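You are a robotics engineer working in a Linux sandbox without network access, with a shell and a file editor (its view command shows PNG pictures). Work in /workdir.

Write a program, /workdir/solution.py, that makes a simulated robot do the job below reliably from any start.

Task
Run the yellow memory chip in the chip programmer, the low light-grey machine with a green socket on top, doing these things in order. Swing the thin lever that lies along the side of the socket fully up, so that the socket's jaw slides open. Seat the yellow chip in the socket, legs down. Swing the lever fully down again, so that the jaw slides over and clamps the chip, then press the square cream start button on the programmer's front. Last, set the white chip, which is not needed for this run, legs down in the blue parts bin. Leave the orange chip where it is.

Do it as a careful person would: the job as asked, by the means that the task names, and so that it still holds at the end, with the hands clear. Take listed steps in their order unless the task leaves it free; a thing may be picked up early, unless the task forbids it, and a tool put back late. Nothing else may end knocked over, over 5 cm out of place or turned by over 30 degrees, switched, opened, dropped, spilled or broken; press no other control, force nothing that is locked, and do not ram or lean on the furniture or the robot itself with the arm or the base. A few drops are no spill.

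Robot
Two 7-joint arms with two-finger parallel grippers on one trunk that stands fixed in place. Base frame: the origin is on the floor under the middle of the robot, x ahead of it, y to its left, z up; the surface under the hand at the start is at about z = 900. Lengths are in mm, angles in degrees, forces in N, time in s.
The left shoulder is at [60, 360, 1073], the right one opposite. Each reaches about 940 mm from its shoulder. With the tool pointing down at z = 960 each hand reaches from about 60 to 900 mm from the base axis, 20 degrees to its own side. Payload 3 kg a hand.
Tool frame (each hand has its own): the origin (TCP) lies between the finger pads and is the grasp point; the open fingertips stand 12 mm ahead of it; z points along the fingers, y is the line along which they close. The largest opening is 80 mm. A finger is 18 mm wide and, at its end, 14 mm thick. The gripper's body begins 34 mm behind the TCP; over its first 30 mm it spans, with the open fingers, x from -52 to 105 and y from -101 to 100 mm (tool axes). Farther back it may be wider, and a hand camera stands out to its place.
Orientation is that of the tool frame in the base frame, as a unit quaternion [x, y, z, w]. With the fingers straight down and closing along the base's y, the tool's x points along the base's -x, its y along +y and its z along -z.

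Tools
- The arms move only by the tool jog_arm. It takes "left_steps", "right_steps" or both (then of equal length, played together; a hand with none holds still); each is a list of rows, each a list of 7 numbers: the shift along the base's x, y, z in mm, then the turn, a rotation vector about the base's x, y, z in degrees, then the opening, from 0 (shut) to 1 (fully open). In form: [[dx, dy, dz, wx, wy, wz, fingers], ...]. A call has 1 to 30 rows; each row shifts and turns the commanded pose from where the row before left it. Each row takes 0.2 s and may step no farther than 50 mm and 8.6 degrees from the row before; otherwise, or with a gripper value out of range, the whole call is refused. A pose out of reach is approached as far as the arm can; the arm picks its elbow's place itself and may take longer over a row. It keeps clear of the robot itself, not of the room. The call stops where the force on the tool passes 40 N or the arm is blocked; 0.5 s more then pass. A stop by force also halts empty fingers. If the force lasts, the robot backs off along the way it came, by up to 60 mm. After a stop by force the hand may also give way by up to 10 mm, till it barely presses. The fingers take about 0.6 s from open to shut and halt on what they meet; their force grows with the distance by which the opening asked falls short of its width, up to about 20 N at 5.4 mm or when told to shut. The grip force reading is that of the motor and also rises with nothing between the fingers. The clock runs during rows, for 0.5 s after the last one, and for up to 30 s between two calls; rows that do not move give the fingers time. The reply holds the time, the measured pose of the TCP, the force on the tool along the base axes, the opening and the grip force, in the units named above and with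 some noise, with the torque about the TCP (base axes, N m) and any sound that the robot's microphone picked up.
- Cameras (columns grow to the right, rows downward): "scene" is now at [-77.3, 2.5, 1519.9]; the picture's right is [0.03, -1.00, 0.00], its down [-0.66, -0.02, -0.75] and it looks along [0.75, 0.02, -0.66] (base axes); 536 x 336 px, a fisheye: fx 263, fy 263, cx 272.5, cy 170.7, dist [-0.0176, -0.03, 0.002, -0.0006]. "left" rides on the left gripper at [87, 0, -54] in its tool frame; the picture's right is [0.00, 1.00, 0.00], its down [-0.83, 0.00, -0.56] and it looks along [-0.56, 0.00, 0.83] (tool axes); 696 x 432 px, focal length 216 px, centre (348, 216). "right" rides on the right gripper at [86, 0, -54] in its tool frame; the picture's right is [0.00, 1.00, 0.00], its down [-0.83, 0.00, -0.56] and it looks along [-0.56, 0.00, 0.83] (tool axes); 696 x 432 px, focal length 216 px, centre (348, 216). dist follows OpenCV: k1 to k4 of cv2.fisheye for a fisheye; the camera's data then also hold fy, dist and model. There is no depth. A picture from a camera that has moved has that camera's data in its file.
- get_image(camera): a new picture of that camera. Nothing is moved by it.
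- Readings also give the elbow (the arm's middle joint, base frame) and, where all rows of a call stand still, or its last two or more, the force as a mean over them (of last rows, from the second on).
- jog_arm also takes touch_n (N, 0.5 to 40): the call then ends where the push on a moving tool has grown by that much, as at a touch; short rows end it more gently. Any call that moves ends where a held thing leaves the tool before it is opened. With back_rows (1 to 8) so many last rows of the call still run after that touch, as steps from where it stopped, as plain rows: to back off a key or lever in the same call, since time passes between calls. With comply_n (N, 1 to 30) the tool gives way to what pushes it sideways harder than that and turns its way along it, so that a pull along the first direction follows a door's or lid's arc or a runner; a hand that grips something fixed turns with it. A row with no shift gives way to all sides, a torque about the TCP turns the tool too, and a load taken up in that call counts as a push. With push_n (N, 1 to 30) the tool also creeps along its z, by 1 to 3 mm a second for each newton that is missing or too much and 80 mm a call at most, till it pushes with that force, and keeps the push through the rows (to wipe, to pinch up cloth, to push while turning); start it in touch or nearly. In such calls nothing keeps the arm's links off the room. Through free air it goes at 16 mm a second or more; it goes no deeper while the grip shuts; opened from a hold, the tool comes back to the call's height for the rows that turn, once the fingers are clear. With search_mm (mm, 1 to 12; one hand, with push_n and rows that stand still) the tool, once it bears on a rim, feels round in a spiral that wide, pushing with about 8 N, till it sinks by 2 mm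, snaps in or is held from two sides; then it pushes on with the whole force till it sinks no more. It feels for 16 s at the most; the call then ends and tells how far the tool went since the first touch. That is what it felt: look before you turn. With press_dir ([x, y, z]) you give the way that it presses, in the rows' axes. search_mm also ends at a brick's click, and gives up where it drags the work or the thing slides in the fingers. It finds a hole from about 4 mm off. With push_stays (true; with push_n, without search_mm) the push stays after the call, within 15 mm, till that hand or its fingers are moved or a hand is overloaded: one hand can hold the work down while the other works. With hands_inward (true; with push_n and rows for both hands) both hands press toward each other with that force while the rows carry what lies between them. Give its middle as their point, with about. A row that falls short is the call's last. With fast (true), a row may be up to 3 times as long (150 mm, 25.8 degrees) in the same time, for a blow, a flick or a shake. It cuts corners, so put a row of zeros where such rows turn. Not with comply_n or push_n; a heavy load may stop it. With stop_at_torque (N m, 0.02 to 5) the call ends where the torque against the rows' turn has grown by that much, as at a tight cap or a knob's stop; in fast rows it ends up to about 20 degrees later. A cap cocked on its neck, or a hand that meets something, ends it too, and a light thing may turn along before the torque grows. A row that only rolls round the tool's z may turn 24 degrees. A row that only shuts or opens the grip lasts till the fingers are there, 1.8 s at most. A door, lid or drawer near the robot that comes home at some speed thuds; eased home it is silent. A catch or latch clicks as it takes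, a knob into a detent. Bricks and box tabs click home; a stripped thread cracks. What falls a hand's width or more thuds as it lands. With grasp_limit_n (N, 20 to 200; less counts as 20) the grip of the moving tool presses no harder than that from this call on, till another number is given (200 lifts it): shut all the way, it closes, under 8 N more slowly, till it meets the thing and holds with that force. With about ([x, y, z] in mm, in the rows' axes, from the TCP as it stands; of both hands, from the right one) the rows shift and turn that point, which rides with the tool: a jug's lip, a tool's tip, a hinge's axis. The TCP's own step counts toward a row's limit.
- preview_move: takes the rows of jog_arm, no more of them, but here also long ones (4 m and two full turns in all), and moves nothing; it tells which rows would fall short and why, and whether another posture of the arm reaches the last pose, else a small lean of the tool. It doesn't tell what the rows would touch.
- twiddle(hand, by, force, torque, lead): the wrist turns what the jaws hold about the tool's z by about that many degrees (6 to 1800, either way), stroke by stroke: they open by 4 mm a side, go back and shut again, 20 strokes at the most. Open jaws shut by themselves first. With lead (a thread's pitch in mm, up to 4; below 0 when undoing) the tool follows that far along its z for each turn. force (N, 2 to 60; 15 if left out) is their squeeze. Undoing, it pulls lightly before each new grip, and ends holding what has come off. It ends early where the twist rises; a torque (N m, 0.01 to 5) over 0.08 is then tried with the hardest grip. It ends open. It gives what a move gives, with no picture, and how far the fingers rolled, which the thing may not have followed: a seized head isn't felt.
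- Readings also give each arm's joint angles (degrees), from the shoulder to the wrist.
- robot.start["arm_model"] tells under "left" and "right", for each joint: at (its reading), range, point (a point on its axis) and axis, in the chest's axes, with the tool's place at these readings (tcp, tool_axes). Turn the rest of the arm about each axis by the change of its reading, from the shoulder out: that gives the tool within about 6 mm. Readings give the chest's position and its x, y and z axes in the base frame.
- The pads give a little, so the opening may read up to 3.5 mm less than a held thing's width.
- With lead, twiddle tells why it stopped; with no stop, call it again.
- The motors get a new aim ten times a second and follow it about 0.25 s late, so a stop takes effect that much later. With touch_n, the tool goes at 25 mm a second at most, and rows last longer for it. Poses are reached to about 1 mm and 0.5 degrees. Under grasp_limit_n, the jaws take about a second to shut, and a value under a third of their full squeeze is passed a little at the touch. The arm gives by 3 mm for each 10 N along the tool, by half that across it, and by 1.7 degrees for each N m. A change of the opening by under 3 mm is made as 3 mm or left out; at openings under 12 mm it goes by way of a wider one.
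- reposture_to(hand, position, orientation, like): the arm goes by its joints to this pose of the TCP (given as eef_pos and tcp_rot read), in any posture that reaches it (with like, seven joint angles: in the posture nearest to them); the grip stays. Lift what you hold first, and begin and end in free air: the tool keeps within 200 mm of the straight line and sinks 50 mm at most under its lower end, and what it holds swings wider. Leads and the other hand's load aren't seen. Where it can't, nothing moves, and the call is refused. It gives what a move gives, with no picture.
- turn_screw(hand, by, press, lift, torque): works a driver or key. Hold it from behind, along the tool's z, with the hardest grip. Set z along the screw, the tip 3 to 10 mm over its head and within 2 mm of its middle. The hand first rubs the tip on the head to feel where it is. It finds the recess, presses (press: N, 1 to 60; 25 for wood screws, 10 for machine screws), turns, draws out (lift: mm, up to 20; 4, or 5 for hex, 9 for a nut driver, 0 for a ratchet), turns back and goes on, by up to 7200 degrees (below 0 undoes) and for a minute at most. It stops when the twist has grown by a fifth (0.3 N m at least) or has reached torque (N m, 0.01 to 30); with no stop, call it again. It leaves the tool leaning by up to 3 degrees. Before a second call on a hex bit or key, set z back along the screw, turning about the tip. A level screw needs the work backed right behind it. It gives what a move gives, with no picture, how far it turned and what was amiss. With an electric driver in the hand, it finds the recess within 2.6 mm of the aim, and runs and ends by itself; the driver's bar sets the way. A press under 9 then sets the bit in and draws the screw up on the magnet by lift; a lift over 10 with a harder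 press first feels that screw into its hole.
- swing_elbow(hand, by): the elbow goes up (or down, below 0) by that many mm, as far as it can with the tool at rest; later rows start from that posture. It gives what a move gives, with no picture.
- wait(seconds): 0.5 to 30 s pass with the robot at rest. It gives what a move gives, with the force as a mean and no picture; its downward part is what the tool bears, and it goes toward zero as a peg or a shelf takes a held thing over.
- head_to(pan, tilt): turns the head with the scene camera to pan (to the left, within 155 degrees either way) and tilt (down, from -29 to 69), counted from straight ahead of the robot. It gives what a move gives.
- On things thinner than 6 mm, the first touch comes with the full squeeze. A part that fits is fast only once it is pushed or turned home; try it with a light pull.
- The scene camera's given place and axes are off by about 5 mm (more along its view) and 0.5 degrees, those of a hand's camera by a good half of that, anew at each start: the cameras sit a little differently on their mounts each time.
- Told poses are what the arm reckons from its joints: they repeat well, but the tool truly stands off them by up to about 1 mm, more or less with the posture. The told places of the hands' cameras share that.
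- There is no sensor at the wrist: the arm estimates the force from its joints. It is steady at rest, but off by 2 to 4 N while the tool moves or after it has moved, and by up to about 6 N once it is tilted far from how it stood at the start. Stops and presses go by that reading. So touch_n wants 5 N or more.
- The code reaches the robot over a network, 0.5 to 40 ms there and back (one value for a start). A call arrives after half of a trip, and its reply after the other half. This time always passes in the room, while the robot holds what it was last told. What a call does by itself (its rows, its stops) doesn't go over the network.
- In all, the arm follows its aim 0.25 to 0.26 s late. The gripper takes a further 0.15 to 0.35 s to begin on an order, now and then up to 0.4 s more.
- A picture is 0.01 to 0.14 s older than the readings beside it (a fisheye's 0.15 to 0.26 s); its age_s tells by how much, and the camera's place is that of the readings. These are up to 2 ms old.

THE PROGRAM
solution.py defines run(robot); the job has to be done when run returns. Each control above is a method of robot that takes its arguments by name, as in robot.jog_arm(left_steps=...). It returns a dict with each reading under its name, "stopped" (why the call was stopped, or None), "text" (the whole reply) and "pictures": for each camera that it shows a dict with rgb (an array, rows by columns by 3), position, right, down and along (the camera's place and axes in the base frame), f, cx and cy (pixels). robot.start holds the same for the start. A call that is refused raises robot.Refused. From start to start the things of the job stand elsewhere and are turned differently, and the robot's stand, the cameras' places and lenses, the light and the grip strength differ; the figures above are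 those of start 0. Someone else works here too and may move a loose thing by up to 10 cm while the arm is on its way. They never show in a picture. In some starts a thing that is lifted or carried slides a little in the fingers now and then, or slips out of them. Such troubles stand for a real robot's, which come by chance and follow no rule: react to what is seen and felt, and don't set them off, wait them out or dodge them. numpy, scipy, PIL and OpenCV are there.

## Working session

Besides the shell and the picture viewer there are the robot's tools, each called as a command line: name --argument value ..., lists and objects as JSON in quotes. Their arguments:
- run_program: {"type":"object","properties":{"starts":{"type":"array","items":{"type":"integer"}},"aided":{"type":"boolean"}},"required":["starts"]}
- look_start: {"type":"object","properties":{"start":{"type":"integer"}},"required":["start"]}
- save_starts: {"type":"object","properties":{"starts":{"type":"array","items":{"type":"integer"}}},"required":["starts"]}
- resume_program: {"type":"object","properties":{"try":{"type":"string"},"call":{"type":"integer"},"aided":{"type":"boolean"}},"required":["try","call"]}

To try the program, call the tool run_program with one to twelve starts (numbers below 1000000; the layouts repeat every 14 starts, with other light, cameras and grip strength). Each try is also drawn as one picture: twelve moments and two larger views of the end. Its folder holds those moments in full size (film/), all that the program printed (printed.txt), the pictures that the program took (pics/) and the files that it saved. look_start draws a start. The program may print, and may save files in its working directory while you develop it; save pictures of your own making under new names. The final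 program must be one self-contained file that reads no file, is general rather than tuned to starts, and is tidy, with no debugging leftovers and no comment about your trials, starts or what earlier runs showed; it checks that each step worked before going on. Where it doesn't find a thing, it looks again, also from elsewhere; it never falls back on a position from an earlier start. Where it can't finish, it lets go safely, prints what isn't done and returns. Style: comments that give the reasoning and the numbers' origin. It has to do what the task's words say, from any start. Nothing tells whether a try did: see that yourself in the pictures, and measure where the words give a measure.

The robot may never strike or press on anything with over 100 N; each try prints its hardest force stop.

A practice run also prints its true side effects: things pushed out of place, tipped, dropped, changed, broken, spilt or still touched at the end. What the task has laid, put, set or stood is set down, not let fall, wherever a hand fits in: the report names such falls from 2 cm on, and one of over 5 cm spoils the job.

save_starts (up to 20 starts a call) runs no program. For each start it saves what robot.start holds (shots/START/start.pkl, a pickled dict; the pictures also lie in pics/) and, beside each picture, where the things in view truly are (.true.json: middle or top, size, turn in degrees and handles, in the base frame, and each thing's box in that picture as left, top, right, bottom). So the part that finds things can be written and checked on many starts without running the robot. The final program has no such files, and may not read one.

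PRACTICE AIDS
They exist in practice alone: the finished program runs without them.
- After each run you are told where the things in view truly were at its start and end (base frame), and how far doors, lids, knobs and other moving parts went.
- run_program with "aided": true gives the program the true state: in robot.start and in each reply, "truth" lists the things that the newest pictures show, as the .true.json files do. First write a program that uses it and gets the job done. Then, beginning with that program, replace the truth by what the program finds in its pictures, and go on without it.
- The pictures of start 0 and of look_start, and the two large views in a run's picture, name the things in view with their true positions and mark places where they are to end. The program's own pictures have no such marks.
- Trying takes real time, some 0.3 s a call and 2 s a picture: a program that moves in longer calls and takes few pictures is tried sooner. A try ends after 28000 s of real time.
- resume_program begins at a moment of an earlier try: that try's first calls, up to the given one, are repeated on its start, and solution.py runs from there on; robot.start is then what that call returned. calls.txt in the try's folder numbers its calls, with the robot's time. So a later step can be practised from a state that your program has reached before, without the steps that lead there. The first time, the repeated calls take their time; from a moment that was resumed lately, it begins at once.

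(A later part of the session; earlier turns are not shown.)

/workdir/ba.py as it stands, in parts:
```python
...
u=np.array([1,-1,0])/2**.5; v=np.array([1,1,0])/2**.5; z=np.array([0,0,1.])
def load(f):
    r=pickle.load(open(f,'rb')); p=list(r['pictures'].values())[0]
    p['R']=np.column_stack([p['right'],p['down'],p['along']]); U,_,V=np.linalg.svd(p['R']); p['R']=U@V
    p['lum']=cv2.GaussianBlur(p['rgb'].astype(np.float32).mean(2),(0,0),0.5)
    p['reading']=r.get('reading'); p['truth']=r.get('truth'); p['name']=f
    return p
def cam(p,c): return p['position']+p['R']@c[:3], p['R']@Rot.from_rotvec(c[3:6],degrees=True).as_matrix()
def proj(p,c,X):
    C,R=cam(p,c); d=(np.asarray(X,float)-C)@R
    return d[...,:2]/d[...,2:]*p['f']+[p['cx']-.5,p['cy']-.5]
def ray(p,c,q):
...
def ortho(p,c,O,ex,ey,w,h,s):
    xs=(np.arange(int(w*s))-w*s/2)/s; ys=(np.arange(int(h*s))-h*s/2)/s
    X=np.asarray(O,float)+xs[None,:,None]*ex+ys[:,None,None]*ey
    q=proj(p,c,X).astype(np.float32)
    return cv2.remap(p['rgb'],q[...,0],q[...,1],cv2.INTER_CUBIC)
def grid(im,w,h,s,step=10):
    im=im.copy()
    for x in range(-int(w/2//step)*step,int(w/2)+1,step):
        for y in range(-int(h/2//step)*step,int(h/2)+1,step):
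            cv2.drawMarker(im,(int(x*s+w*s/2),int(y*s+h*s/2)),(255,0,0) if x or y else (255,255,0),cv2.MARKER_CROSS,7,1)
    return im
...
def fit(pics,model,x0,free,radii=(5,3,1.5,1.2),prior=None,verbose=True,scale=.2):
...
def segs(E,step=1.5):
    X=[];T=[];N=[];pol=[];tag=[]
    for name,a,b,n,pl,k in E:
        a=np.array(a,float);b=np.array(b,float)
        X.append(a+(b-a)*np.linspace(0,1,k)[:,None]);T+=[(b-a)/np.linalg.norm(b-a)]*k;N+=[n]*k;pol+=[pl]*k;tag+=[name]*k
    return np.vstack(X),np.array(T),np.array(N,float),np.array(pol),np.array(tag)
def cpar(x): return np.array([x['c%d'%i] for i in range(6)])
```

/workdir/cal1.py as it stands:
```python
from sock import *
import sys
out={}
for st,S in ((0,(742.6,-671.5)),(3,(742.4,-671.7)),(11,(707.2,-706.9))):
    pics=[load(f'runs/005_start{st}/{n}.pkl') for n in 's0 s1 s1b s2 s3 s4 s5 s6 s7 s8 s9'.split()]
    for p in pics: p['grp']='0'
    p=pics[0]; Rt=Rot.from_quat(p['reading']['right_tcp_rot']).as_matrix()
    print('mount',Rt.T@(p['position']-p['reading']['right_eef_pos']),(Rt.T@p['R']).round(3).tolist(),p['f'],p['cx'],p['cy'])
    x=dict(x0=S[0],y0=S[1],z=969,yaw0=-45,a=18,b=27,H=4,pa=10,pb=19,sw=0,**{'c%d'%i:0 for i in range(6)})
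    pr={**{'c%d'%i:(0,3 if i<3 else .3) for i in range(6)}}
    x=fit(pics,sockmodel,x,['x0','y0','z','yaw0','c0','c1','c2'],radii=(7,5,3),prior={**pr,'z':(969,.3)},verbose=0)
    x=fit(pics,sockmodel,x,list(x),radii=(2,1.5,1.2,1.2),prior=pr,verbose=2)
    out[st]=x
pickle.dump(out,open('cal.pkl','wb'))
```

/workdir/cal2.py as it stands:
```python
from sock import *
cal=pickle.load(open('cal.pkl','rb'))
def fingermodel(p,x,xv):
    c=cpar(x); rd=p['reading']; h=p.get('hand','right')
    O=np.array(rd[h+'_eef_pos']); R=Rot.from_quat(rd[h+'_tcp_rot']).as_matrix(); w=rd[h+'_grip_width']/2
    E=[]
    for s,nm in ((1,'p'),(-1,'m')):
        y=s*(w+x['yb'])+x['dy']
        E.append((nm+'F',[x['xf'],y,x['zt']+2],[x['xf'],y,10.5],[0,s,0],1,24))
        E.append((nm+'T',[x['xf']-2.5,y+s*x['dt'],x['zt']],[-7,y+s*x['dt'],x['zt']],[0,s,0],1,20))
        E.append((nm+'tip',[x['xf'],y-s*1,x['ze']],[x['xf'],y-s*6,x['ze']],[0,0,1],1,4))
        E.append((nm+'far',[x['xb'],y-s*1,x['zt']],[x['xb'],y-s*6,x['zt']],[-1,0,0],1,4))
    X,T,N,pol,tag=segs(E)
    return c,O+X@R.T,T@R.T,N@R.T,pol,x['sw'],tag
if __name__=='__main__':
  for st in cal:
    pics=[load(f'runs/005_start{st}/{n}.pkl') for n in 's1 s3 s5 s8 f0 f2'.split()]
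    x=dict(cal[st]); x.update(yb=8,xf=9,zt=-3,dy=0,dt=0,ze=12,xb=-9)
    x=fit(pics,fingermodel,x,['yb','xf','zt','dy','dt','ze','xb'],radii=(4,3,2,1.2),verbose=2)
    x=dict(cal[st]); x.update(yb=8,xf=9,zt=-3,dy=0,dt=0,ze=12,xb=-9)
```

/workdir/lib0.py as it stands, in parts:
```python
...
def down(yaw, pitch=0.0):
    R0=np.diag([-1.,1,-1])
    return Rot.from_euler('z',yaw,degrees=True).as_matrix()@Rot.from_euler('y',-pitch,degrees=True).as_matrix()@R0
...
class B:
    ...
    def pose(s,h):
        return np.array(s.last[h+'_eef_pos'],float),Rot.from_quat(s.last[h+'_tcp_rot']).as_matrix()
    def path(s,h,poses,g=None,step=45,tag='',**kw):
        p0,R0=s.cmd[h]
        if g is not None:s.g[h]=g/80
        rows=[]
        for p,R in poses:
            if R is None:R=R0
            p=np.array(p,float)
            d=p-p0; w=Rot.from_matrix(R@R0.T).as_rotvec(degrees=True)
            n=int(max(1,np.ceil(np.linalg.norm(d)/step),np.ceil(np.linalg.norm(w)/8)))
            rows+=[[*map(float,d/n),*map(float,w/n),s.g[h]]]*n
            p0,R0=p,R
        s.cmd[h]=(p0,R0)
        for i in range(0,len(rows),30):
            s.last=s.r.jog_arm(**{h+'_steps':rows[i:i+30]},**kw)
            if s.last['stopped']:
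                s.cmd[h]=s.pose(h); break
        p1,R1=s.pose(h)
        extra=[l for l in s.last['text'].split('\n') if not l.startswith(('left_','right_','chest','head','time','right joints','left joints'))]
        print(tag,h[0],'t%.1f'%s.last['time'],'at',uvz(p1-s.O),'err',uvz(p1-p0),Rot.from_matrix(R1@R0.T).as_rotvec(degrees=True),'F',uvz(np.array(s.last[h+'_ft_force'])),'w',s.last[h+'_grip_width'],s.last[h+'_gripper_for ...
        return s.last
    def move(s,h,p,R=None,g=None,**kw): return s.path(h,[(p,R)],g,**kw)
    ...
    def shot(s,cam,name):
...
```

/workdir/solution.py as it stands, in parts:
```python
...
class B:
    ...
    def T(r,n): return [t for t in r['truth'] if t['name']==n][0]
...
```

View /workdir/pics/v.png

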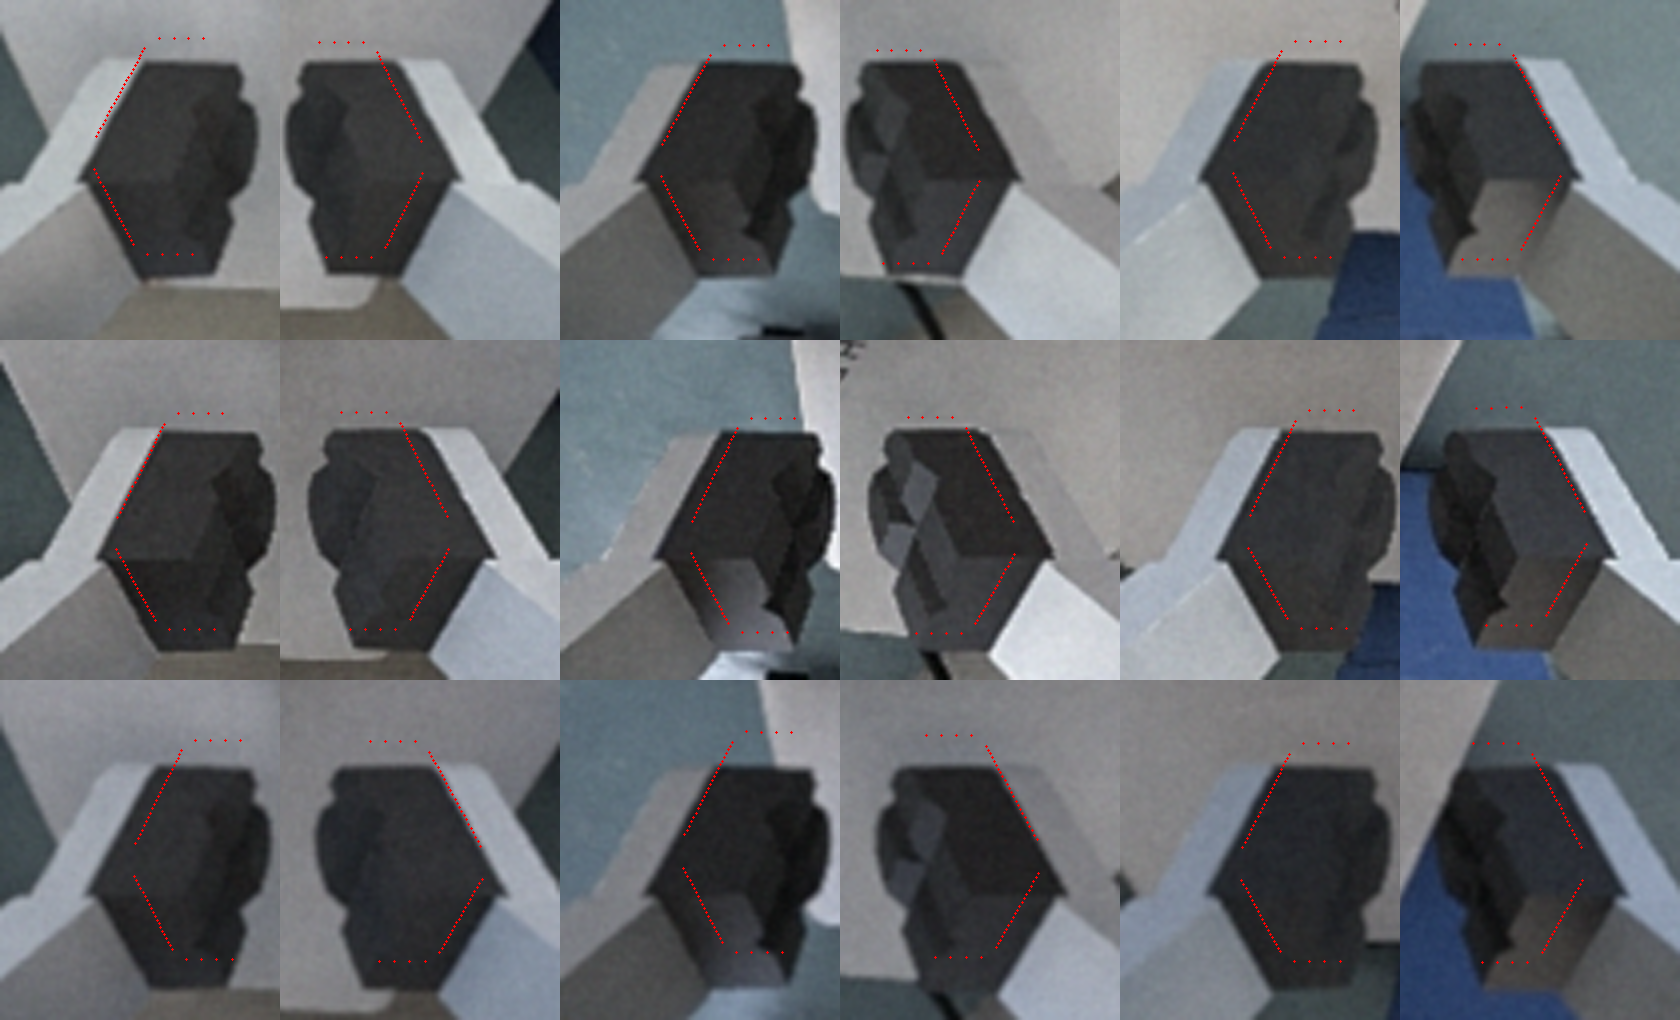

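```bash
cd /workdir; python3 - <<'E'
import re
s=open('ba.py').read()
s=s.replace("p['name']=f\n","""p['name']=f
    if p['reading'] and USE_TCP:
        h=list(r['pictures'])[0]; p['hand']=h; rd=p['reading']
        Rt=Rot.from_quat(rd[h+'_tcp_rot']).as_matrix(); p['dR']=Rot.from_matrix(Rt.T@p['R']@M.T).as_rotvec(degrees=True)
        p['Rt']=p['R']@M.T; p['told']=p['position']; p['position']=np.array(rd[h+'_eef_pos'])+p['Rt']@[86.3,0,-53.7]
""").replace("def load(f):","USE_TCP=True\na_=np.radians(34.13); M=np.array([[0,-np.cos(a_),-np.sin(a_)],[1,0,0],[0,-np.sin(a_),np.cos(a_)]])\ndef load(f):")
open('ba.py','w').write(s)
s=open('cal1.py').read()
s=s.replace("verbose=2","verbose=1").replace("    x=dict(x0","    print([p['dR'].round(2).tolist() for p in pics]);print([(p['told']-p['position']).round(1).tolist() for p in pics])\n    x=dict(x0")
open('cal1.py','w').write(s)
s=open('cal2.py').read()
s=s.replace("R=Rot.from_quat(rd[h+'_tcp_rot']).as_matrix()","R=p['Rt']").replace("yb=8,xf=9,zt=-3,dy=0,dt=0,ze=12,xb=-9","yb=8,xf=9,zt=-8,dy=0,dt=0,ze=9,xb=-9").replace("[x['xf'],y,10.5]","[x['xf'],y,x['ze']-1.5]")
open('cal2.py','w').write(s)
E
python3 cal1.py | grep -v mad; python3 cal1.py | grep mad | awk '{s+=$NF}END{print s/NR}'; python3 cal2.py
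```

```text
mount [ 86.3    0.03 -53.69] [[-0.0, -0.828, -0.561], [1.0, -0.0, -0.0], [0.0, -0.561, 0.828]] 216.0 348.0 216.0
[[0.0, -0.0, 0.02], [0.12, 0.02, 0.08], [0.12, 0.03, 0.08], [0.09, -0.08, 0.04], [-0.04, 0.04, 0.04], [0.19, -0.01, 0.08], [0.12, -0.17, 0.02], [0.1, -0.05, 0.11], [-0.06, -0.05, 0.05], [-0.01, -0.1, 0.04], [-0.07, -0.1, 0.18]]
[[1.2, -0.5, 0.2], [1.3, -0.2, 0.0], [1.3, -0.2, 0.0], [1.6, -0.2, 0.0], [0.9, -0.4, -0.2], [0.8, -0.2, 0.1], [0.7, -0.0, 0.1], [0.9, -0.1, 0.4], [1.2, -0.2, 0.4], [1.4, -0.2, 0.0], [1.2, -0.2, 0.3]]
{'x0': 742.65, 'y0': -671.5, 'z': 968.83, 'yaw0': -44.95, 'a': 17.95, 'b': 27.25, 'H': 4.41, 'pa': 10.32, 'pb': 19.43, 'sw': 0.27, 'c0': 0.45, 'c1': 2.46, 'c2': -0.28, 'c3': 0.12, 'c4': 0.29, 'c5': -0.03}
mount [ 86.32  -0.07 -53.68] [[0.001, -0.828, -0.561], [1.0, 0.001, 0.0], [0.0, -0.561, 0.828]] 216.0 348.0 216.0
[[0.0, -0.02, -0.05], [0.01, 0.02, -0.06], [0.01, 0.02, -0.06], [0.03, -0.0, -0.1], [-0.03, 0.01, -0.12], [0.11, -0.01, -0.04], [0.04, -0.1, -0.13], [0.06, -0.09, -0.04], [-0.11, -0.07, 0.02], [-0.11, -0.1, -0.0], [-0.12, -0.14, -0.03]]
[[1.2, 0.4, 0.2], [1.1, 0.8, 0.1], [1.1, 0.8, 0.1], [1.2, 0.4, -0.1], [1.0, 0.8, 0.2], [0.9, 0.5, 0.1], [0.7, 0.6, 0.2], [0.9, 0.3, 0.4], [0.9, 0.6, 0.3], [0.8, 0.6, 0.2], [0.6, 0.7, 0.3]]
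{'x0': 742.15, 'y0': -671.77, 'z': 968.37, 'yaw0': -45.32, 'a': 17.98, 'b': 27.4, 'H': 4.66, 'pa': 10.26, 'pb': 19.51, 'sw': 0.29, 'c0': -0.59, 'c1': -2.01, 'c2': 1.22, 'c3': -0.46, 'c4': -0.35, 'c5': 0.41}
mount [ 86.33  -0.15 -53.66] [[0.001, -0.828, -0.561], [1.0, -0.0, 0.002], [-0.002, -0.561, 0.828]] 216.0 348.0 216.0
[[-0.1, -0.03, -0.04], [-0.05, -0.06, 0.02], [-0.05, -0.06, 0.02], [-0.16, 0.03, -0.01], [-0.08, -0.01, 0.01], [0.1, 0.02, -0.01], [0.12, 0.03, 0.03], [0.11, 0.03, 0.06], [-0.23, -0.1, -0.03], [-0.12, -0.26, 0.13], [-0.05, -0.1, 0.16]]
[[-0.7, -0.6, -0.4], [-1.0, -0.9, -0.1], [-1.0, -0.9, -0.1], [-0.8, -0.5, -0.0], [-1.1, -0.7, -0.0], [-1.2, -0.5, -0.1], [-1.1, -0.5, -0.0], [-1.3, -0.8, 0.1], [-0.9, -0.5, 0.0], [-0.8, -0.5, 0.0], [-0.7, -0.7, 0.5]]
{'x0': 706.97, 'y0': -707.5, 'z': 969.14, 'yaw0': -44.72, 'a': 17.74, 'b': 27.13, 'H': 3.89, 'pa': 9.89, 'pb': 19.3, 'sw': -0.01, 'c0': -2.1, 'c1': 0.62, 'c2': 3.47, 'c3': 0.04, 'c4': 0.15, 'c5': -0.42}
0.156364
{'yb': 8.06, 'xf': 10.52, 'zt': -6.68, 'dy': 0.02, 'dt': -1.27, 'ze': 8.25, 'xb': -14.23}
ns/005_start0/s1.pkl 96 / 104 mad 0.08 pF:-0.03 pT:0.01 ptip:0.02 mF:0.11 mT:0.03 mtip:-0.08
ns/005_start0/s3.pkl 96 / 104 mad 0.10 pF:-0.04 pT:0.02 ptip:0.90 pfar:0.09 mF:-0.13 mT:-0.10 mtip:0.07
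ns/005_start0/s5.pkl 97 / 104 mad 0.08 pF:-0.04 pT:-0.09 ptip:0.02 pfar:-0.71 mF:-0.03 mT:-0.02 mtip:-0.08 mfar:0.18
ns/005_start0/s8.pkl 87 / 104 mad 0.10 pF:-0.05 pT:-0.45 ptip:-0.01 mF:0.08 mT:0.10 mtip:0.08
ns/005_start0/f0.pkl 92 / 104 mad 0.07 pF:-0.03 pT:0.05 ptip:-0.06 mF:0.10 mT:0.07 mtip:0.12
ns/005_start0/f2.pkl 88 / 104 mad 0.16 pF:0.11 pT:0.18 ptip:-1.05 mF:-0.17 mT:-0.12
{'yb': 8.42, 'xf': 10.51, 'zt': -9.9, 'dy': -0.14, 'dt': -2.09, 'ze': 9.2, 'xb': -1.88}
ns/005_start3/s1.pkl 56 / 104 mad 0.11 pF:0.09 pT:0.11 ptip:0.18 mF:0.01 mtip:-0.18
ns/005_start3/s3.pkl 53 / 104 mad 0.09 pF:0.04 pT:0.06 pfar:0.03 mF:-0.06 mtip:-0.23 mfar:-0.40
ns/005_start3/s5.pkl 55 / 104 mad 0.20 pF:0.08 pT:-0.02 ptip:0.22 mF:-0.24 mtip:-0.16 mfar:0.70
ns/005_start3/s8.pkl 55 / 104 mad 0.07 pF:-0.04 pT:-1.22 ptip:0.28 mF:-0.01 mT:-0.93 mtip:-0.20
ns/005_start3/f0.pkl 50 / 104 mad 0.10 pF:0.05 pT:-0.02 mF:-0.02 mtip:-0.19
ns/005_start3/f2.pkl 61 / 104 mad 0.29 pF:-0.06 pT:-0.15 ptip:0.45 mF:0.99 mT:0.26
{'yb': 7.49, 'xf': 10.43, 'zt': -7.96, 'dy': 0.09, 'dt': -0.94, 'ze': 8.01, 'xb': -6.45}
s/005_start11/s1.pkl 55 / 104 mad 0.14 pF:0.03 pT:-0.14 ptip:-1.15 mF:0.03 mtip:0.01
s/005_start11/s3.pkl 59 / 104 mad 0.14 pF:0.10 pT:-0.17 ptip:-0.20 mF:-0.07 mtip:0.10
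s/005_start11/s5.pkl 56 / 104 mad 0.10 pF:-0.08 pT:0.61 ptip:-1.15 pfar:-0.09 mF:-0.01 mtip:0.04 mfar:0.09
s/005_start11/s8.pkl 56 / 104 mad 0.09 pF:-0.07 ptip:-0.88 mF:0.06 mT:0.48 mtip:0.01
s/005_start11/f0.pkl 55 / 104 mad 0.12 pF:0.03 pT:0.05 ptip:-0.76 mF:0.02 mtip:0.58
s/005_start11/f2.pkl 49 / 104 mad 0.18 pF:0.01 pT:0.71 ptip:0.17 mT:0.00
```

```bash
cd /workdir; cat > cal3.py <<'E'
from sock import *
import sys
cal=pickle.load(open('cal.pkl','rb'))
def fingermodel(p,x,xv):
    c=cpar(x); rd=p['reading']; h=p.get('hand','right')
    O=np.array(rd[h+'_eef_pos']); R=p['Rt']; w=rd[h+'_grip_width']/2
    E=[]
    for s,nm in ((1,'p'),(-1,'m')):
        E.append((nm+'F',[10.5,s*(w+x['y1']),-4.5],[10.5,s*(w+x['y2']),7],[0,s,0],1,24))
        E.append((nm+'T',[8,s*(w+x['y3']),-6.7],[-8,s*(w+x['y4']),-6.7],[0,s,0],1,20))
    X,T,N,pol,tag=segs(E)
    return c,O+X@R.T,T@R.T,N@R.T,pol,x['sw'],tag
per=['x0','y0','z','yaw0','sw']+['c%d'%i for i in range(6)]
def local(x,st):
    if x is None: return None
    y=dict(x); y.update({k:x[f'{k}_{st}'] for k in per}); return y
def joint(p,x,xv): return (fingermodel if p['kind']=='f' else sockmodel)(p,local(x,p['st']),local(xv,p['st']))
if __name__=='__main__':
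    pics=[]; x=dict(a=18,b=27.3,H=4.5,pa=10,pb=19.4,y1=8,y2=8,y3=6.8,y4=6.8); pr={}
    for st in cal:
        for kind,names in (('s','s0 s1 s2 s3 s4 s5 s6 s7 s8 s9'),('f','s1 s5')):
            for n in names.split():
                p=load(f'runs/005_start{st}/{n}.pkl'); p.update(st=st,kind=kind,grp='0'); pics.append(p)
                if len(sys.argv)>1:
                    rd=p['reading']; p['Rt']=Rot.from_quat(rd['right_tcp_rot']).as_matrix(); p['R']=p['Rt']@M; p['position']=np.array(rd['right_eef_pos'])+p['Rt']@[86.3,0,-53.7]
        x.update({f'{k}_{st}':cal[st][k] for k in per}); pr.update({f'c{i}_{st}':(0,3 if i<3 else .3) for i in range(6)})
    x=fit(pics,joint,x,list(x),radii=(3,2,1.2),prior=pr,verbose=1)
    pickle.dump(x,open('cal3.pkl','wb'))
E
time python3 cal3.py a > o1.txt & python3 cal3.py > o2.txt; wait; for f in o1.txt o2.txt; do head -1 $f; grep mad $f | awk '{s+=$NF}END{print s/NR}'; done; sed -n '12,13p;24,25p;36,37p' o2.txt
```

```text
{'a': 17.92, 'b': 27.31, 'H': 4.25, 'pa': 10.23, 'pb': 19.42, 'y1': 8.08, 'y2': 7.91, 'y3': 6.93, 'y4': 6.97, 'x0_0': 742.66, 'y0_0': -671.58, 'z_0': 969.04, 'yaw0_0': -45.01, 'sw_0': 0.18, 'c0_0': 0.73, 'c1_0': 2.44, 'c2_0': -0.35, 'c3_0': 0.01, 'c4_0': 0.16, 'c5_0': 0.04, 'x0_3': 742.19, 'y0_3': -671.79, 'z_3': 969.09, 'yaw0_3': -45.16, 'sw_3': 0.11, 'c0_3': -0.8, 'c1_3': -1.17, 'c2_3': 0.95, 'c3_3': -0.39, 'c4_3': -0.25, 'c5_3': 0.22, 'x0_11': 707.07, 'y0_11': -707.68, 'z_11': 969.57, 'yaw0_11': -44.7, 'sw_11': 0.2, 'c0_11': -2.34, 'c1_11': 0.23, 'c2_11': 2.44, 'c3_11': -0.19, 'c4_11': 0.27, 'c5_11': -0.35}
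0.166389
{'a': 17.93, 'b': 27.33, 'H': 4.22, 'pa': 10.24, 'pb': 19.42, 'y1': 8.13, 'y2': 7.97, 'y3': 6.79, 'y4': 6.82, 'x0_0': 742.63, 'y0_0': -671.53, 'z_0': 968.8, 'yaw0_0': -44.96, 'sw_0': 0.15, 'c0_0': 0.44, 'c1_0': 2.34, 'c2_0': -0.32, 'c3_0': 0.05, 'c4_0': 0.29, 'c5_0': -0.01, 'x0_3': 742.16, 'y0_3': -671.74, 'z_3': 968.83, 'yaw0_3': -45.13, 'sw_3': 0.07, 'c0_3': -0.77, 'c1_3': -1.23, 'c2_3': 0.94, 'c3_3': -0.32, 'c4_3': -0.26, 'c5_3': 0.23, 'x0_11': 707.06, 'y0_11': -707.56, 'z_11': 969.37, 'yaw0_11': -44.77, 'sw_11': 0.2, 'c0_11': -2.3, 'c1_11': 0.21, 'c2_11': 2.44, 'c3_11': -0.11, 'c4_11': 0.24, 'c5_11': -0.35}
0.159722
ns/005_start0/s1.pkl 87 / 88 mad 0.06 
ns/005_start0/s5.pkl 84 / 88 mad 0.07 
ns/005_start3/s1.pkl 86 / 88 mad 0.08 
ns/005_start3/s5.pkl 84 / 88 mad 0.11 
s/005_start11/s1.pkl 86 / 88 mad 0.12 
s/005_start11/s5.pkl 84 / 88 mad 0.09 
real	0m19.028s
user	0m18.935s
sys	0m0.163s
```

```bash
cd /workdir; cat > cal4.py <<'E'
from cal3 import *
X3=pickle.load(open('cal3.pkl','rb'))
def chipmodel(p,x,xv):
    st=p['st']; c=cpar(local(X3,st))
    O=np.array([x[f'x{st}'],x[f'y{st}'],x[f'z{st}']]);R=Rot.from_euler('z',x[f'w{st}'],degrees=True).as_matrix();h=x['h'];E=[]
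    for nm,a,b in (('L',x['l0'],x['l1']),('S',x['s0'],x['s1'])):
        E+=[(nm+'0',[a,-5,0],[a,5,0],[1,0,0],1,10),(nm+'1',[b,-5,0],[b,5,0],[-1,0,0],1,10),(nm+'+',[a+1.5,h,0],[b-1.5,h,0],[0,-1,0],1,10),(nm+'-',[a+1.5,-h,0],[b-1.5,-h,0],[0,1,0],1,10)]
    X,T,N,pol,tag=segs(E)
    return c,O+X@R.T,T@R.T,N@R.T,pol,-x[f'sw{st}'],tag
def binmodel(p,x,xv):
    st=p['st']; c=cpar(local(X3,st))
    O=np.array([x[f'x{st}'],x[f'y{st}'],x['z']]);R=Rot.from_euler('z',x[f'w{st}'],degrees=True).as_matrix();a,b=x['a'],x['b'];E=[]
    xv=xv or x
    C=(p['position']-[xv[f'x{st}'],xv[f'y{st}'],0])@Rot.from_euler('z',xv[f'w{st}'],degrees=True).as_matrix()
    for s in (1,-1):
        if s*C[0]<90: E.append(('a%d'%s,[s*a,-50,0],[s*a,50,0],[-s,0,0],1,20))
        if s*C[1]<65: E.append(('b%d'%s,[-70,s*b,0],[70,s*b,0],[0,-s,0],1,20))
    X,T,N,pol,tag=segs(E)
    return c,O+X@R.T,T@R.T,N@R.T,pol,0,tag
pics=[];x=dict(l0=-18.2,l1=-4.2,s0=7.1,s1=17.6,h=6.5)
for st,C in ((0,(363,-279,-100)),(3,(354,-283,-135)),(11,(313,-296,-140))):
    for n in 'c1 c2 c3 c4'.split():
        p=load(f'runs/005_start{st}/{n}.pkl'); p['st']=st; pics.append(p)
    x.update({f'x{st}':C[0],f'y{st}':C[1],f'z{st}':909,f'w{st}':C[2],f'sw{st}':0})
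x=fit(pics,chipmodel,x,[k for k in x if k!='l0'],radii=(3,2,1.2,1.2),verbose=1)
pics=[];x=dict(a=90,b=65,z=950)
for st,C in ((0,(577,-169,12)),(3,(617,-164,-126)),(11,(469,-315,57))):
    for n in 'n0 n1 n2'.split():
        p=load(f'runs/005_start{st}/{n}.pkl'); p['st']=st; pics.append(p); f=p['rgb'].astype(np.float32); p['lum']=cv2.GaussianBlur(f[...,2]-f[...,1],(0,0),.6)
    x.update({f'x{st}':C[0],f'y{st}':C[1],f'w{st}':C[2]})
x=fit(pics,binmodel,x,list(x),radii=(14,8,4,2,1.5),verbose=1)
E
python3 cal4.py
```

```text
{'l1': -4.5, 's0': 6.84, 's1': 17.02, 'h': 6.08, 'x0': 362.88, 'y0': -279.24, 'z0': 909.52, 'w0': -100.63, 'sw0': -0.11, 'x3': 353.33, 'y3': -282.63, 'z3': 909.53, 'w3': -135.07, 'sw3': -0.03, 'x11': 313.78, 'y11': -295.55, 'z11': 909.26, 'w11': -140.04, 'sw11': -0.36}
ns/005_start0/c1.pkl 80 / 80 mad 0.16 
ns/005_start0/c2.pkl 78 / 80 mad 0.08 
ns/005_start0/c3.pkl 79 / 80 mad 0.26 
ns/005_start0/c4.pkl 78 / 80 mad 0.17 
ns/005_start3/c1.pkl 79 / 80 mad 0.12 
ns/005_start3/c2.pkl 79 / 80 mad 0.30 
ns/005_start3/c3.pkl 79 / 80 mad 0.35 
ns/005_start3/c4.pkl 79 / 80 mad 0.17 
s/005_start11/c1.pkl 40 / 80 mad 0.09 
s/005_start11/c2.pkl 77 / 80 mad 0.10 
s/005_start11/c3.pkl 40 / 80 mad 0.07 
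s/005_start11/c4.pkl 1 / 80 mad 1.52 
{'a': 89.09, 'b': 72.97, 'z': 961.06, 'x0': 585.12, 'y0': -168.0, 'w0': 12.28, 'x3': 621.56, 'y3': -157.19, 'w3': -126.31, 'x11': 476.59, 'y11': -305.63, 'w11': 57.52}
ns/005_start0/n0.pkl 47 / 60 mad 0.29 
ns/005_start0/n1.pkl 34 / 60 mad 0.20 
ns/005_start0/n2.pkl 28 / 60 mad 0.16 
ns/005_start3/n0.pkl 40 / 60 mad 0.17 
ns/005_start3/n1.pkl 54 / 60 mad 0.17 
ns/005_start3/n2.pkl 37 / 60 mad 0.20 
s/005_start11/n0.pkl 40 / 60 mad 0.30 
s/005_start11/n1.pkl 38 / 60 mad 0.13 
s/005_start11/n2.pkl 40 / 60 mad 0.20 
```

```bash
cd /workdir; python3 - <<'E'
from cal3 import *
X3=pickle.load(open('cal3.pkl','rb'))
rows=[]
for st,C in ((0,(577,-169,12)),(3,(617,-164,-126))):
    ims=[]
    for n in 'n0 n1 n2'.split():
        p=load(f'runs/005_start{st}/{n}.pkl'); c=cpar(local(X3,st)); e=np.array([np.cos(np.radians(C[2])),np.sin(np.radians(C[2])),0])
        ims.append(grid(ortho(p,c,[C[0],C[1],955],e,np.cross(e,z),220,180,2.5),220,180,2.5))
    rows.append(np.hstack(ims))
cv2.imwrite('pics/v.png',np.vstack(rows)[:,:,::-1])
E
```

```text
(no output)
```

View /workdir/pics/v.png

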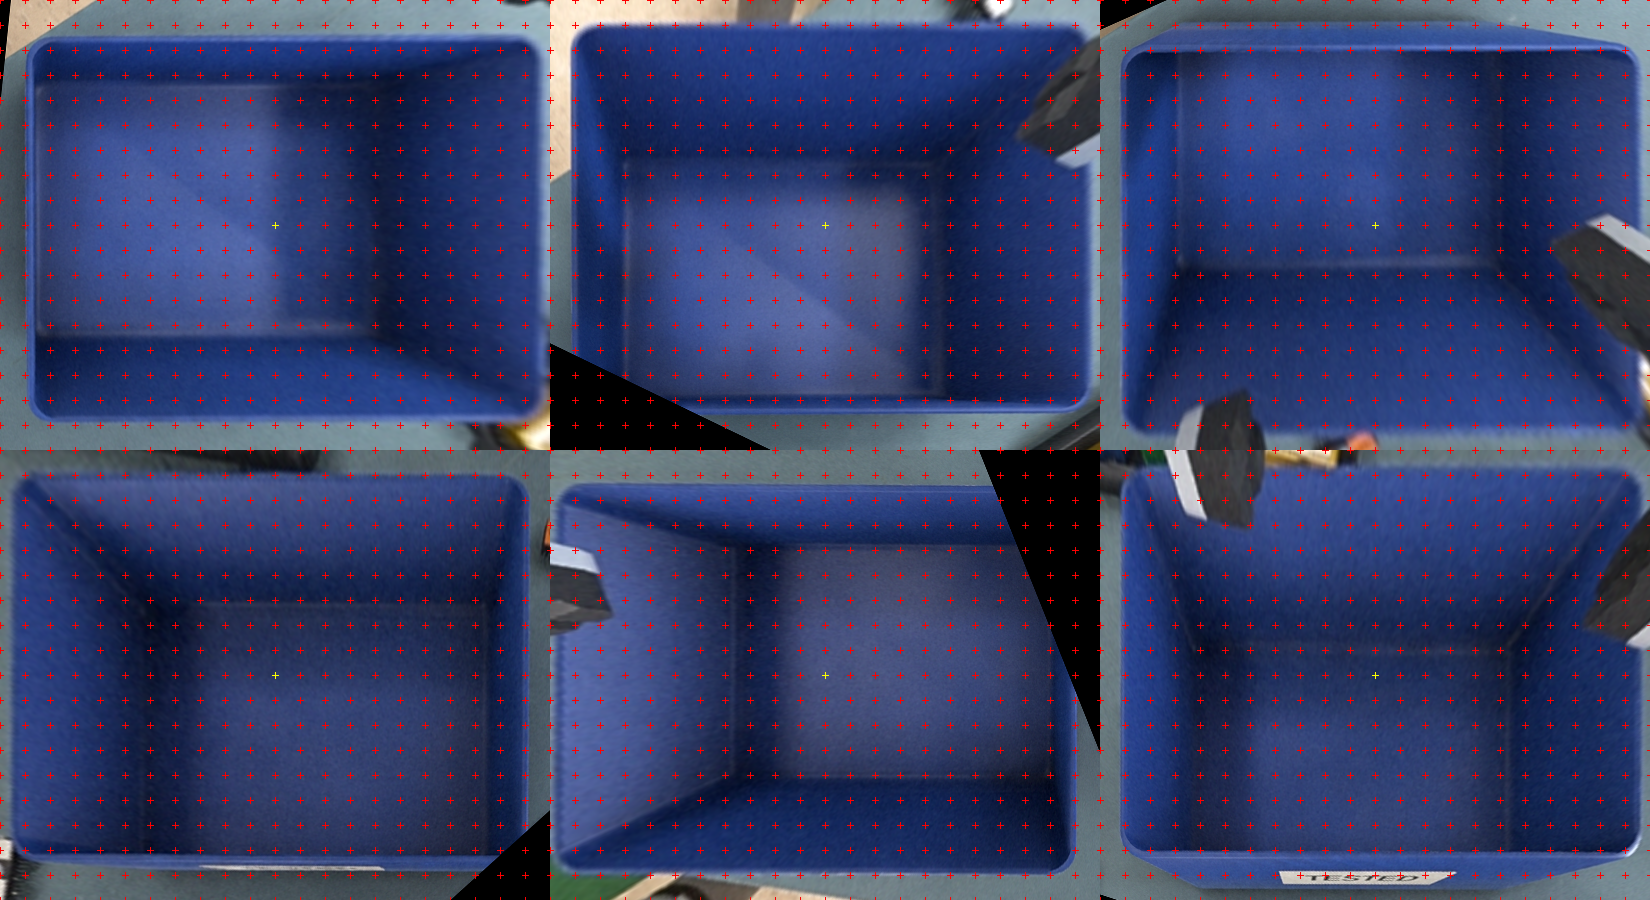

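```bash
cd /workdir; sed -i 's/x=dict(a=90,b=65,z=950)/x=dict(a=99,b=74,z=960)/; s/radii=(14,8,4,2,1.5),verbose=1/radii=(5,3,2,1.5),verbose=0);print(x/' cal4.py; python3 cal4.py | tail -1; grep -h "parts bin" runs/005_start11/printed.txt | head -2; python3 -c "
import pickle
r=pickle.load(open('runs/005_start0/n1.pkl','rb'))
print([t for t in r['truth'] if 'bin' in t['name']])"
```

```text
{'a': np.float64(98.78908683546115), 'b': np.float64(74.14317597622694), 'z': np.float64(960.2818903415914), 'x0': np.float64(576.844504608097), 'y0': np.float64(-169.27270372306864), 'w0': np.float64(12.237480292092108), 'x3': np.float64(615.6244294459007), 'y3': np.float64(-164.1368183221956), 'w3': np.float64(-126.34939037750232), 'x11': np.float64(470.119291571321), 'y11': np.float64(-314.71543488737393), 'w11': np.float64(57.6163700018546)}
[{'name': 'parts bin', 'top': [577.0, -169.0, 904.0], 'size': [170.0, 120.0], 'yaw': 12.0}]
```

```bash
cd /workdir; python3 - <<'E'
s=open('lib0.py').read()
s=s.replace("        p1,R1=s.pose(h)\n","        p1,R1=s.pose(h)\n        if 'out of reach' in s.last['text']: s.cmd[h]=(p1,R1)\n")
open('lib0.py','w').write(s)
E
cat lib0.py > solution.py; cat >> solution.py <<'E'
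def run(robot):
    b=B(robot); h='right'
    def T(r,n): return [t for t in r['truth'] if t['name']==n][0]
    Bn=T(robot.start,'parts bin'); P=np.array(Bn['top']); b.O=P*[1,1,0]
    b.move('left',[500,200,1200])
    b.move('left',[500,30,1120],down(-90,45))
    b.move(h,[500,-150,1130],down(0),g=20); b.last=robot.wait(seconds=.5); b.shot('left','a')
    b.move(h,[500,-170,1130],down(-90),g=20); b.last=robot.wait(seconds=.5); b.shot('left','b')
    b.move(h,[500,-300,1130],down(0),g=0)
    b.move('left',[500,300,1200],down(0))
    y=Bn['yaw']; ex=np.array([np.cos(np.radians(y)),np.sin(np.radians(y)),0]); ey=np.cross(z,ex)
    def probe(tag,a,c,hd):
        p=P*[1,1,0]+a*ex+c*ey
        b.move(h,p+1000*z,down(y+hd)); b.move(h,p+935*z)
        b.move(h,p+917.5*z,step=1,touch_n=5,tag='>>'+tag); b.move(h,p+1000*z)
    probe('across',0,0,0)
    probe('along',0,0,90)
    probe('diag33',0,0,57)
    probe('outside body||wall, 40',-139,0,180)
    probe('end over rim 85',0,-74-85,0)
    probe('end over rim 95',0,-74-95,0)
    probe('camera over rim',99+87,0,0)
    probe('stalk over rim',99+60,0,0)
    print(robot.preview_move(right_steps=[[-300,-100,-80,0,0,0,0],[0,0,0,0,0,-140,0]]))
E
```

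```text
(no output)
```

run_program --starts '[4]' --aided true

```text
start 4: the program ran to its end; ended at 83 s after 43 calls; force stops 0; side effects: none; picture: runs/006_start4/film.png
truly, at the start (base frame, mm): socket lever middle [695.0, -682.0, 972.0], turned to 85.0 degrees (shut 0.0, open 85.0); boot memory chip middle [354.0, -283.0, 905.0], turned -135.0 degrees; chip socket top [742.0, -672.0, 964.0], turned -135.0 degrees; chip programmer start button middle [645.0, -665.0, 933.0], slid to -0.0 (shut 0.0, open 3.0); blank memory chip middle [651.0, 37.0, 905.0], turned 8.0 degrees; parts bin top [595.0, -139.0, 904.0], turned -88.0 degrees; circuit board middle [209.0, -803.0, 905.0], turned -135.0 degrees; rechargeable cell middle [261.0, -692.0, 907.0], turned -135.0 degrees; rechargeable cell middle [288.0, -718.0, 907.0], turned -135.0 degrees; air nozzle middle [308.0, -781.0, 913.0], turned -135.0 degrees; air nozzle middle [343.0, -746.0, 913.0], turned -135.0 degrees; ultrasonic bath start button middle [312.0, -905.0, 933.0], slid to -0.0 (shut 0.0, open 3.0); flux brush middle [283.0, -877.0, 905.0], turned -135.0 degrees; sponge middle [110.0, -951.0, 916.0]; bath cup middle [417.0, -926.0, 1001.0], turned -45.0 degrees; ultrasonic bath middle [417.0, -926.0, 954.0], turned -45.0 degrees
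truly, at the end (base frame, mm): boot memory chip middle [354.0, -283.0, 905.0], turned -135.0 degrees; chip socket top [742.0, -672.0, 964.0], turned -135.0 degrees; parts bin top [598.0, -139.0, 904.0], turned -88.0 degrees; test memory chip middle [619.0, -343.0, 905.0], turned -135.0 degrees; resistor substrate middle [795.0, -252.0, 909.0], turned -135.0 degrees; chip eraser start button middle [754.0, -463.0, 933.0], slid to -0.0 (shut 0.0, open 3.0); resistor substrate middle [840.0, -206.0, 909.0], turned -135.0 degrees; eraser drawer middle [840.0, -465.0, 973.0], slid to 0.0 (shut 0.0, open 115.0); black work tray top [863.0, -184.0, 903.0], turned -135.0 degrees; resistance tester start button middle [906.0, -311.0, 933.0], slid to -0.0 (shut 0.0, open 3.0); resistor substrate middle [885.0, -161.0, 909.0], turned -135.0 degrees; chip eraser middle [870.0, -495.0, 967.0], turned -45.0 degrees; resistor substrate middle [931.0, -116.0, 909.0], turned -135.0 degrees; chip programmer middle [753.0, -682.0, 937.0], turned -45.0 degrees; resistance tester middle [1025.0, -332.0, 950.0], turned -45.0 degrees
truly, parts that move: socket lever turns from 0 (shut) to 85 (open) degrees: 85 at the start, 85 to 85 on the way, 85 at the end; chip programmer start button slides from 0 (shut) to 3 (open) mm: -0 at the start, -0 to -0 on the way, -0 at the end; ultrasonic bath start button slides from 0 (shut) to 3 (open) mm: -0 at the start, -0 to -0 on the way, -0 at the end; chip eraser start button slides from 0 (shut) to 3 (open) mm: -0 at the start, -0 to -0 on the way, -0 at the end; eraser drawer slides from 0 (shut) to 115 (open) mm: 0 at the start, 0 to 0 on the way, 0 at the end; resistance tester start button slides from 0 (shut) to 3 (open) mm: -0 at the start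, -0 to -0 on the way, -0 at the end; socket jaw slides from 0 (shut) to 4 (open) mm: 4.3 at the start, 4.3 to 4.3 on the way, 4.3 at the end
he base axes)', 'truth': [{'name': 'socket lever', 'centre': [695.0, -682.0, 972.0], 'handles': [[690.0, -678.0, 973.0]], 'moves': 'turns', 'axis': [-0.71, -0.71, 0.0], 'pivot': [713.0, -701.0, 970.0], 'now': 85.0, 'shut_open': [0.0, 85.0]}, {'name': 'boot memory chip', 'centre': [354.0, -283.0, 905.0], 'size': [37.0, 16.0, 9.0], 'yaw': -135.0, 'tilt': 0, 'foot_top_z': [900.0, 909.0]}, {'name': 'chip socket', 'top': [742.0, -672.0, 964.0], 'size': [38.0, 20.0], 'yaw': -135.0}, {'name': 'chip programmer start button', 'centre': [645.0, -665.0, 933.0], 'handles': [[642.0, -662.0, 933.0]], 'moves': 'slides', 'axis': [0.71, -0.71, 0.0], 'now': -0.0, 'shut_open': [0.0, 3.0]}, {'name': 'parts bin', 'top': [598.0, -139.0, 904.0], 'size': [170.0, 120.0], 'yaw': -88.0}, {'name': 'test memory chip', 'centre': [619.0, -343.0, 905.0], 'size': [37.0, 16.0, 9.0], 'yaw': -135.0, 'tilt': 0, 'foot_top_z': [900.0, 909.0]}, {'name': 'resistor substrate', 'centre': [795.0, -252.0, 909.0], 'size': [51.0, 51.0, 11.0], 'yaw': -135.0, 'tilt': 0, 'foot_top_z': [904.0, 915.0]}, {'name': 'chip eraser start button', 'centre': [754.0, -463.0, 933.0], 'handles': [[752.0, -461.0, 933.0]], 'moves': 'slides', 'axis': [0.71, -0.71, 0.0], 'now': -0.0, 'shut_open': [0.0, 3.0]}, {'name': 'resistor substrate', 'centre': [840.0, -206.0, 909.0], 'size': [51.0, 51.0, 11.0], 'yaw': -135.0, 'tilt': 0, 'foot_top_z': [904.0, 915.0]}, {'name': 'eraser drawer', 'centre': [840.0, -465.0, 973.0], 'handles': [[776.0, -402.0, 988.0]], 'moves': 'slides', 'axis': [-0.71, 0.71, 0.0], 'now': 0.0, 'shut_open': [0.0, 115.0]}, {'name': 'black work tray', 'top': [863.0, -184.0, 903.0], 'size':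 [250.0, 70.0], 'yaw': -135.0}, {'name': 'resistance tester start button', 'centre': [906.0, -311.0, 933.0], 'handles': [[904.0, -309.0, 933.0]], 'moves': 'slides', 'axis': [0.71, -0.71, 0.0], 'now': -0.0, 'shut_open': [0.0, 3.0]}, {'name': 'resistor substrate', 'centre': [885.0, -161.0, 909.0], 'size': [51.0, 51.0, 11.0], 'yaw': -135.0, 'tilt': 0, 'foot_top_z': [904.0, 915.0]}, {'name': 'chip eraser', 'centre': [870.0, -495.0, 967.0], 'size': [200.0, 170.0, 135.0], 'yaw': -45.0, 'tilt': 0, 'foot_top_z': [900.0, 1035.0]}, {'name': 'resistor substrate', 'centre': [931.0, -116.0, 909.0], 'size': [51.0, 51.0, 11.0], 'yaw': -135.0, 'tilt': 0, 'foot_top_z': [904.0, 915.0]}, {'name': 'socket jaw', 'centre': [749.0, -678.0, 967.0], 'moves': 'slides', 'axis': [-0.71, 0.71, 0.0], 'now': 4.3, 'shut_open': [0.0, 4.0]}], 'pictures': {}}
```

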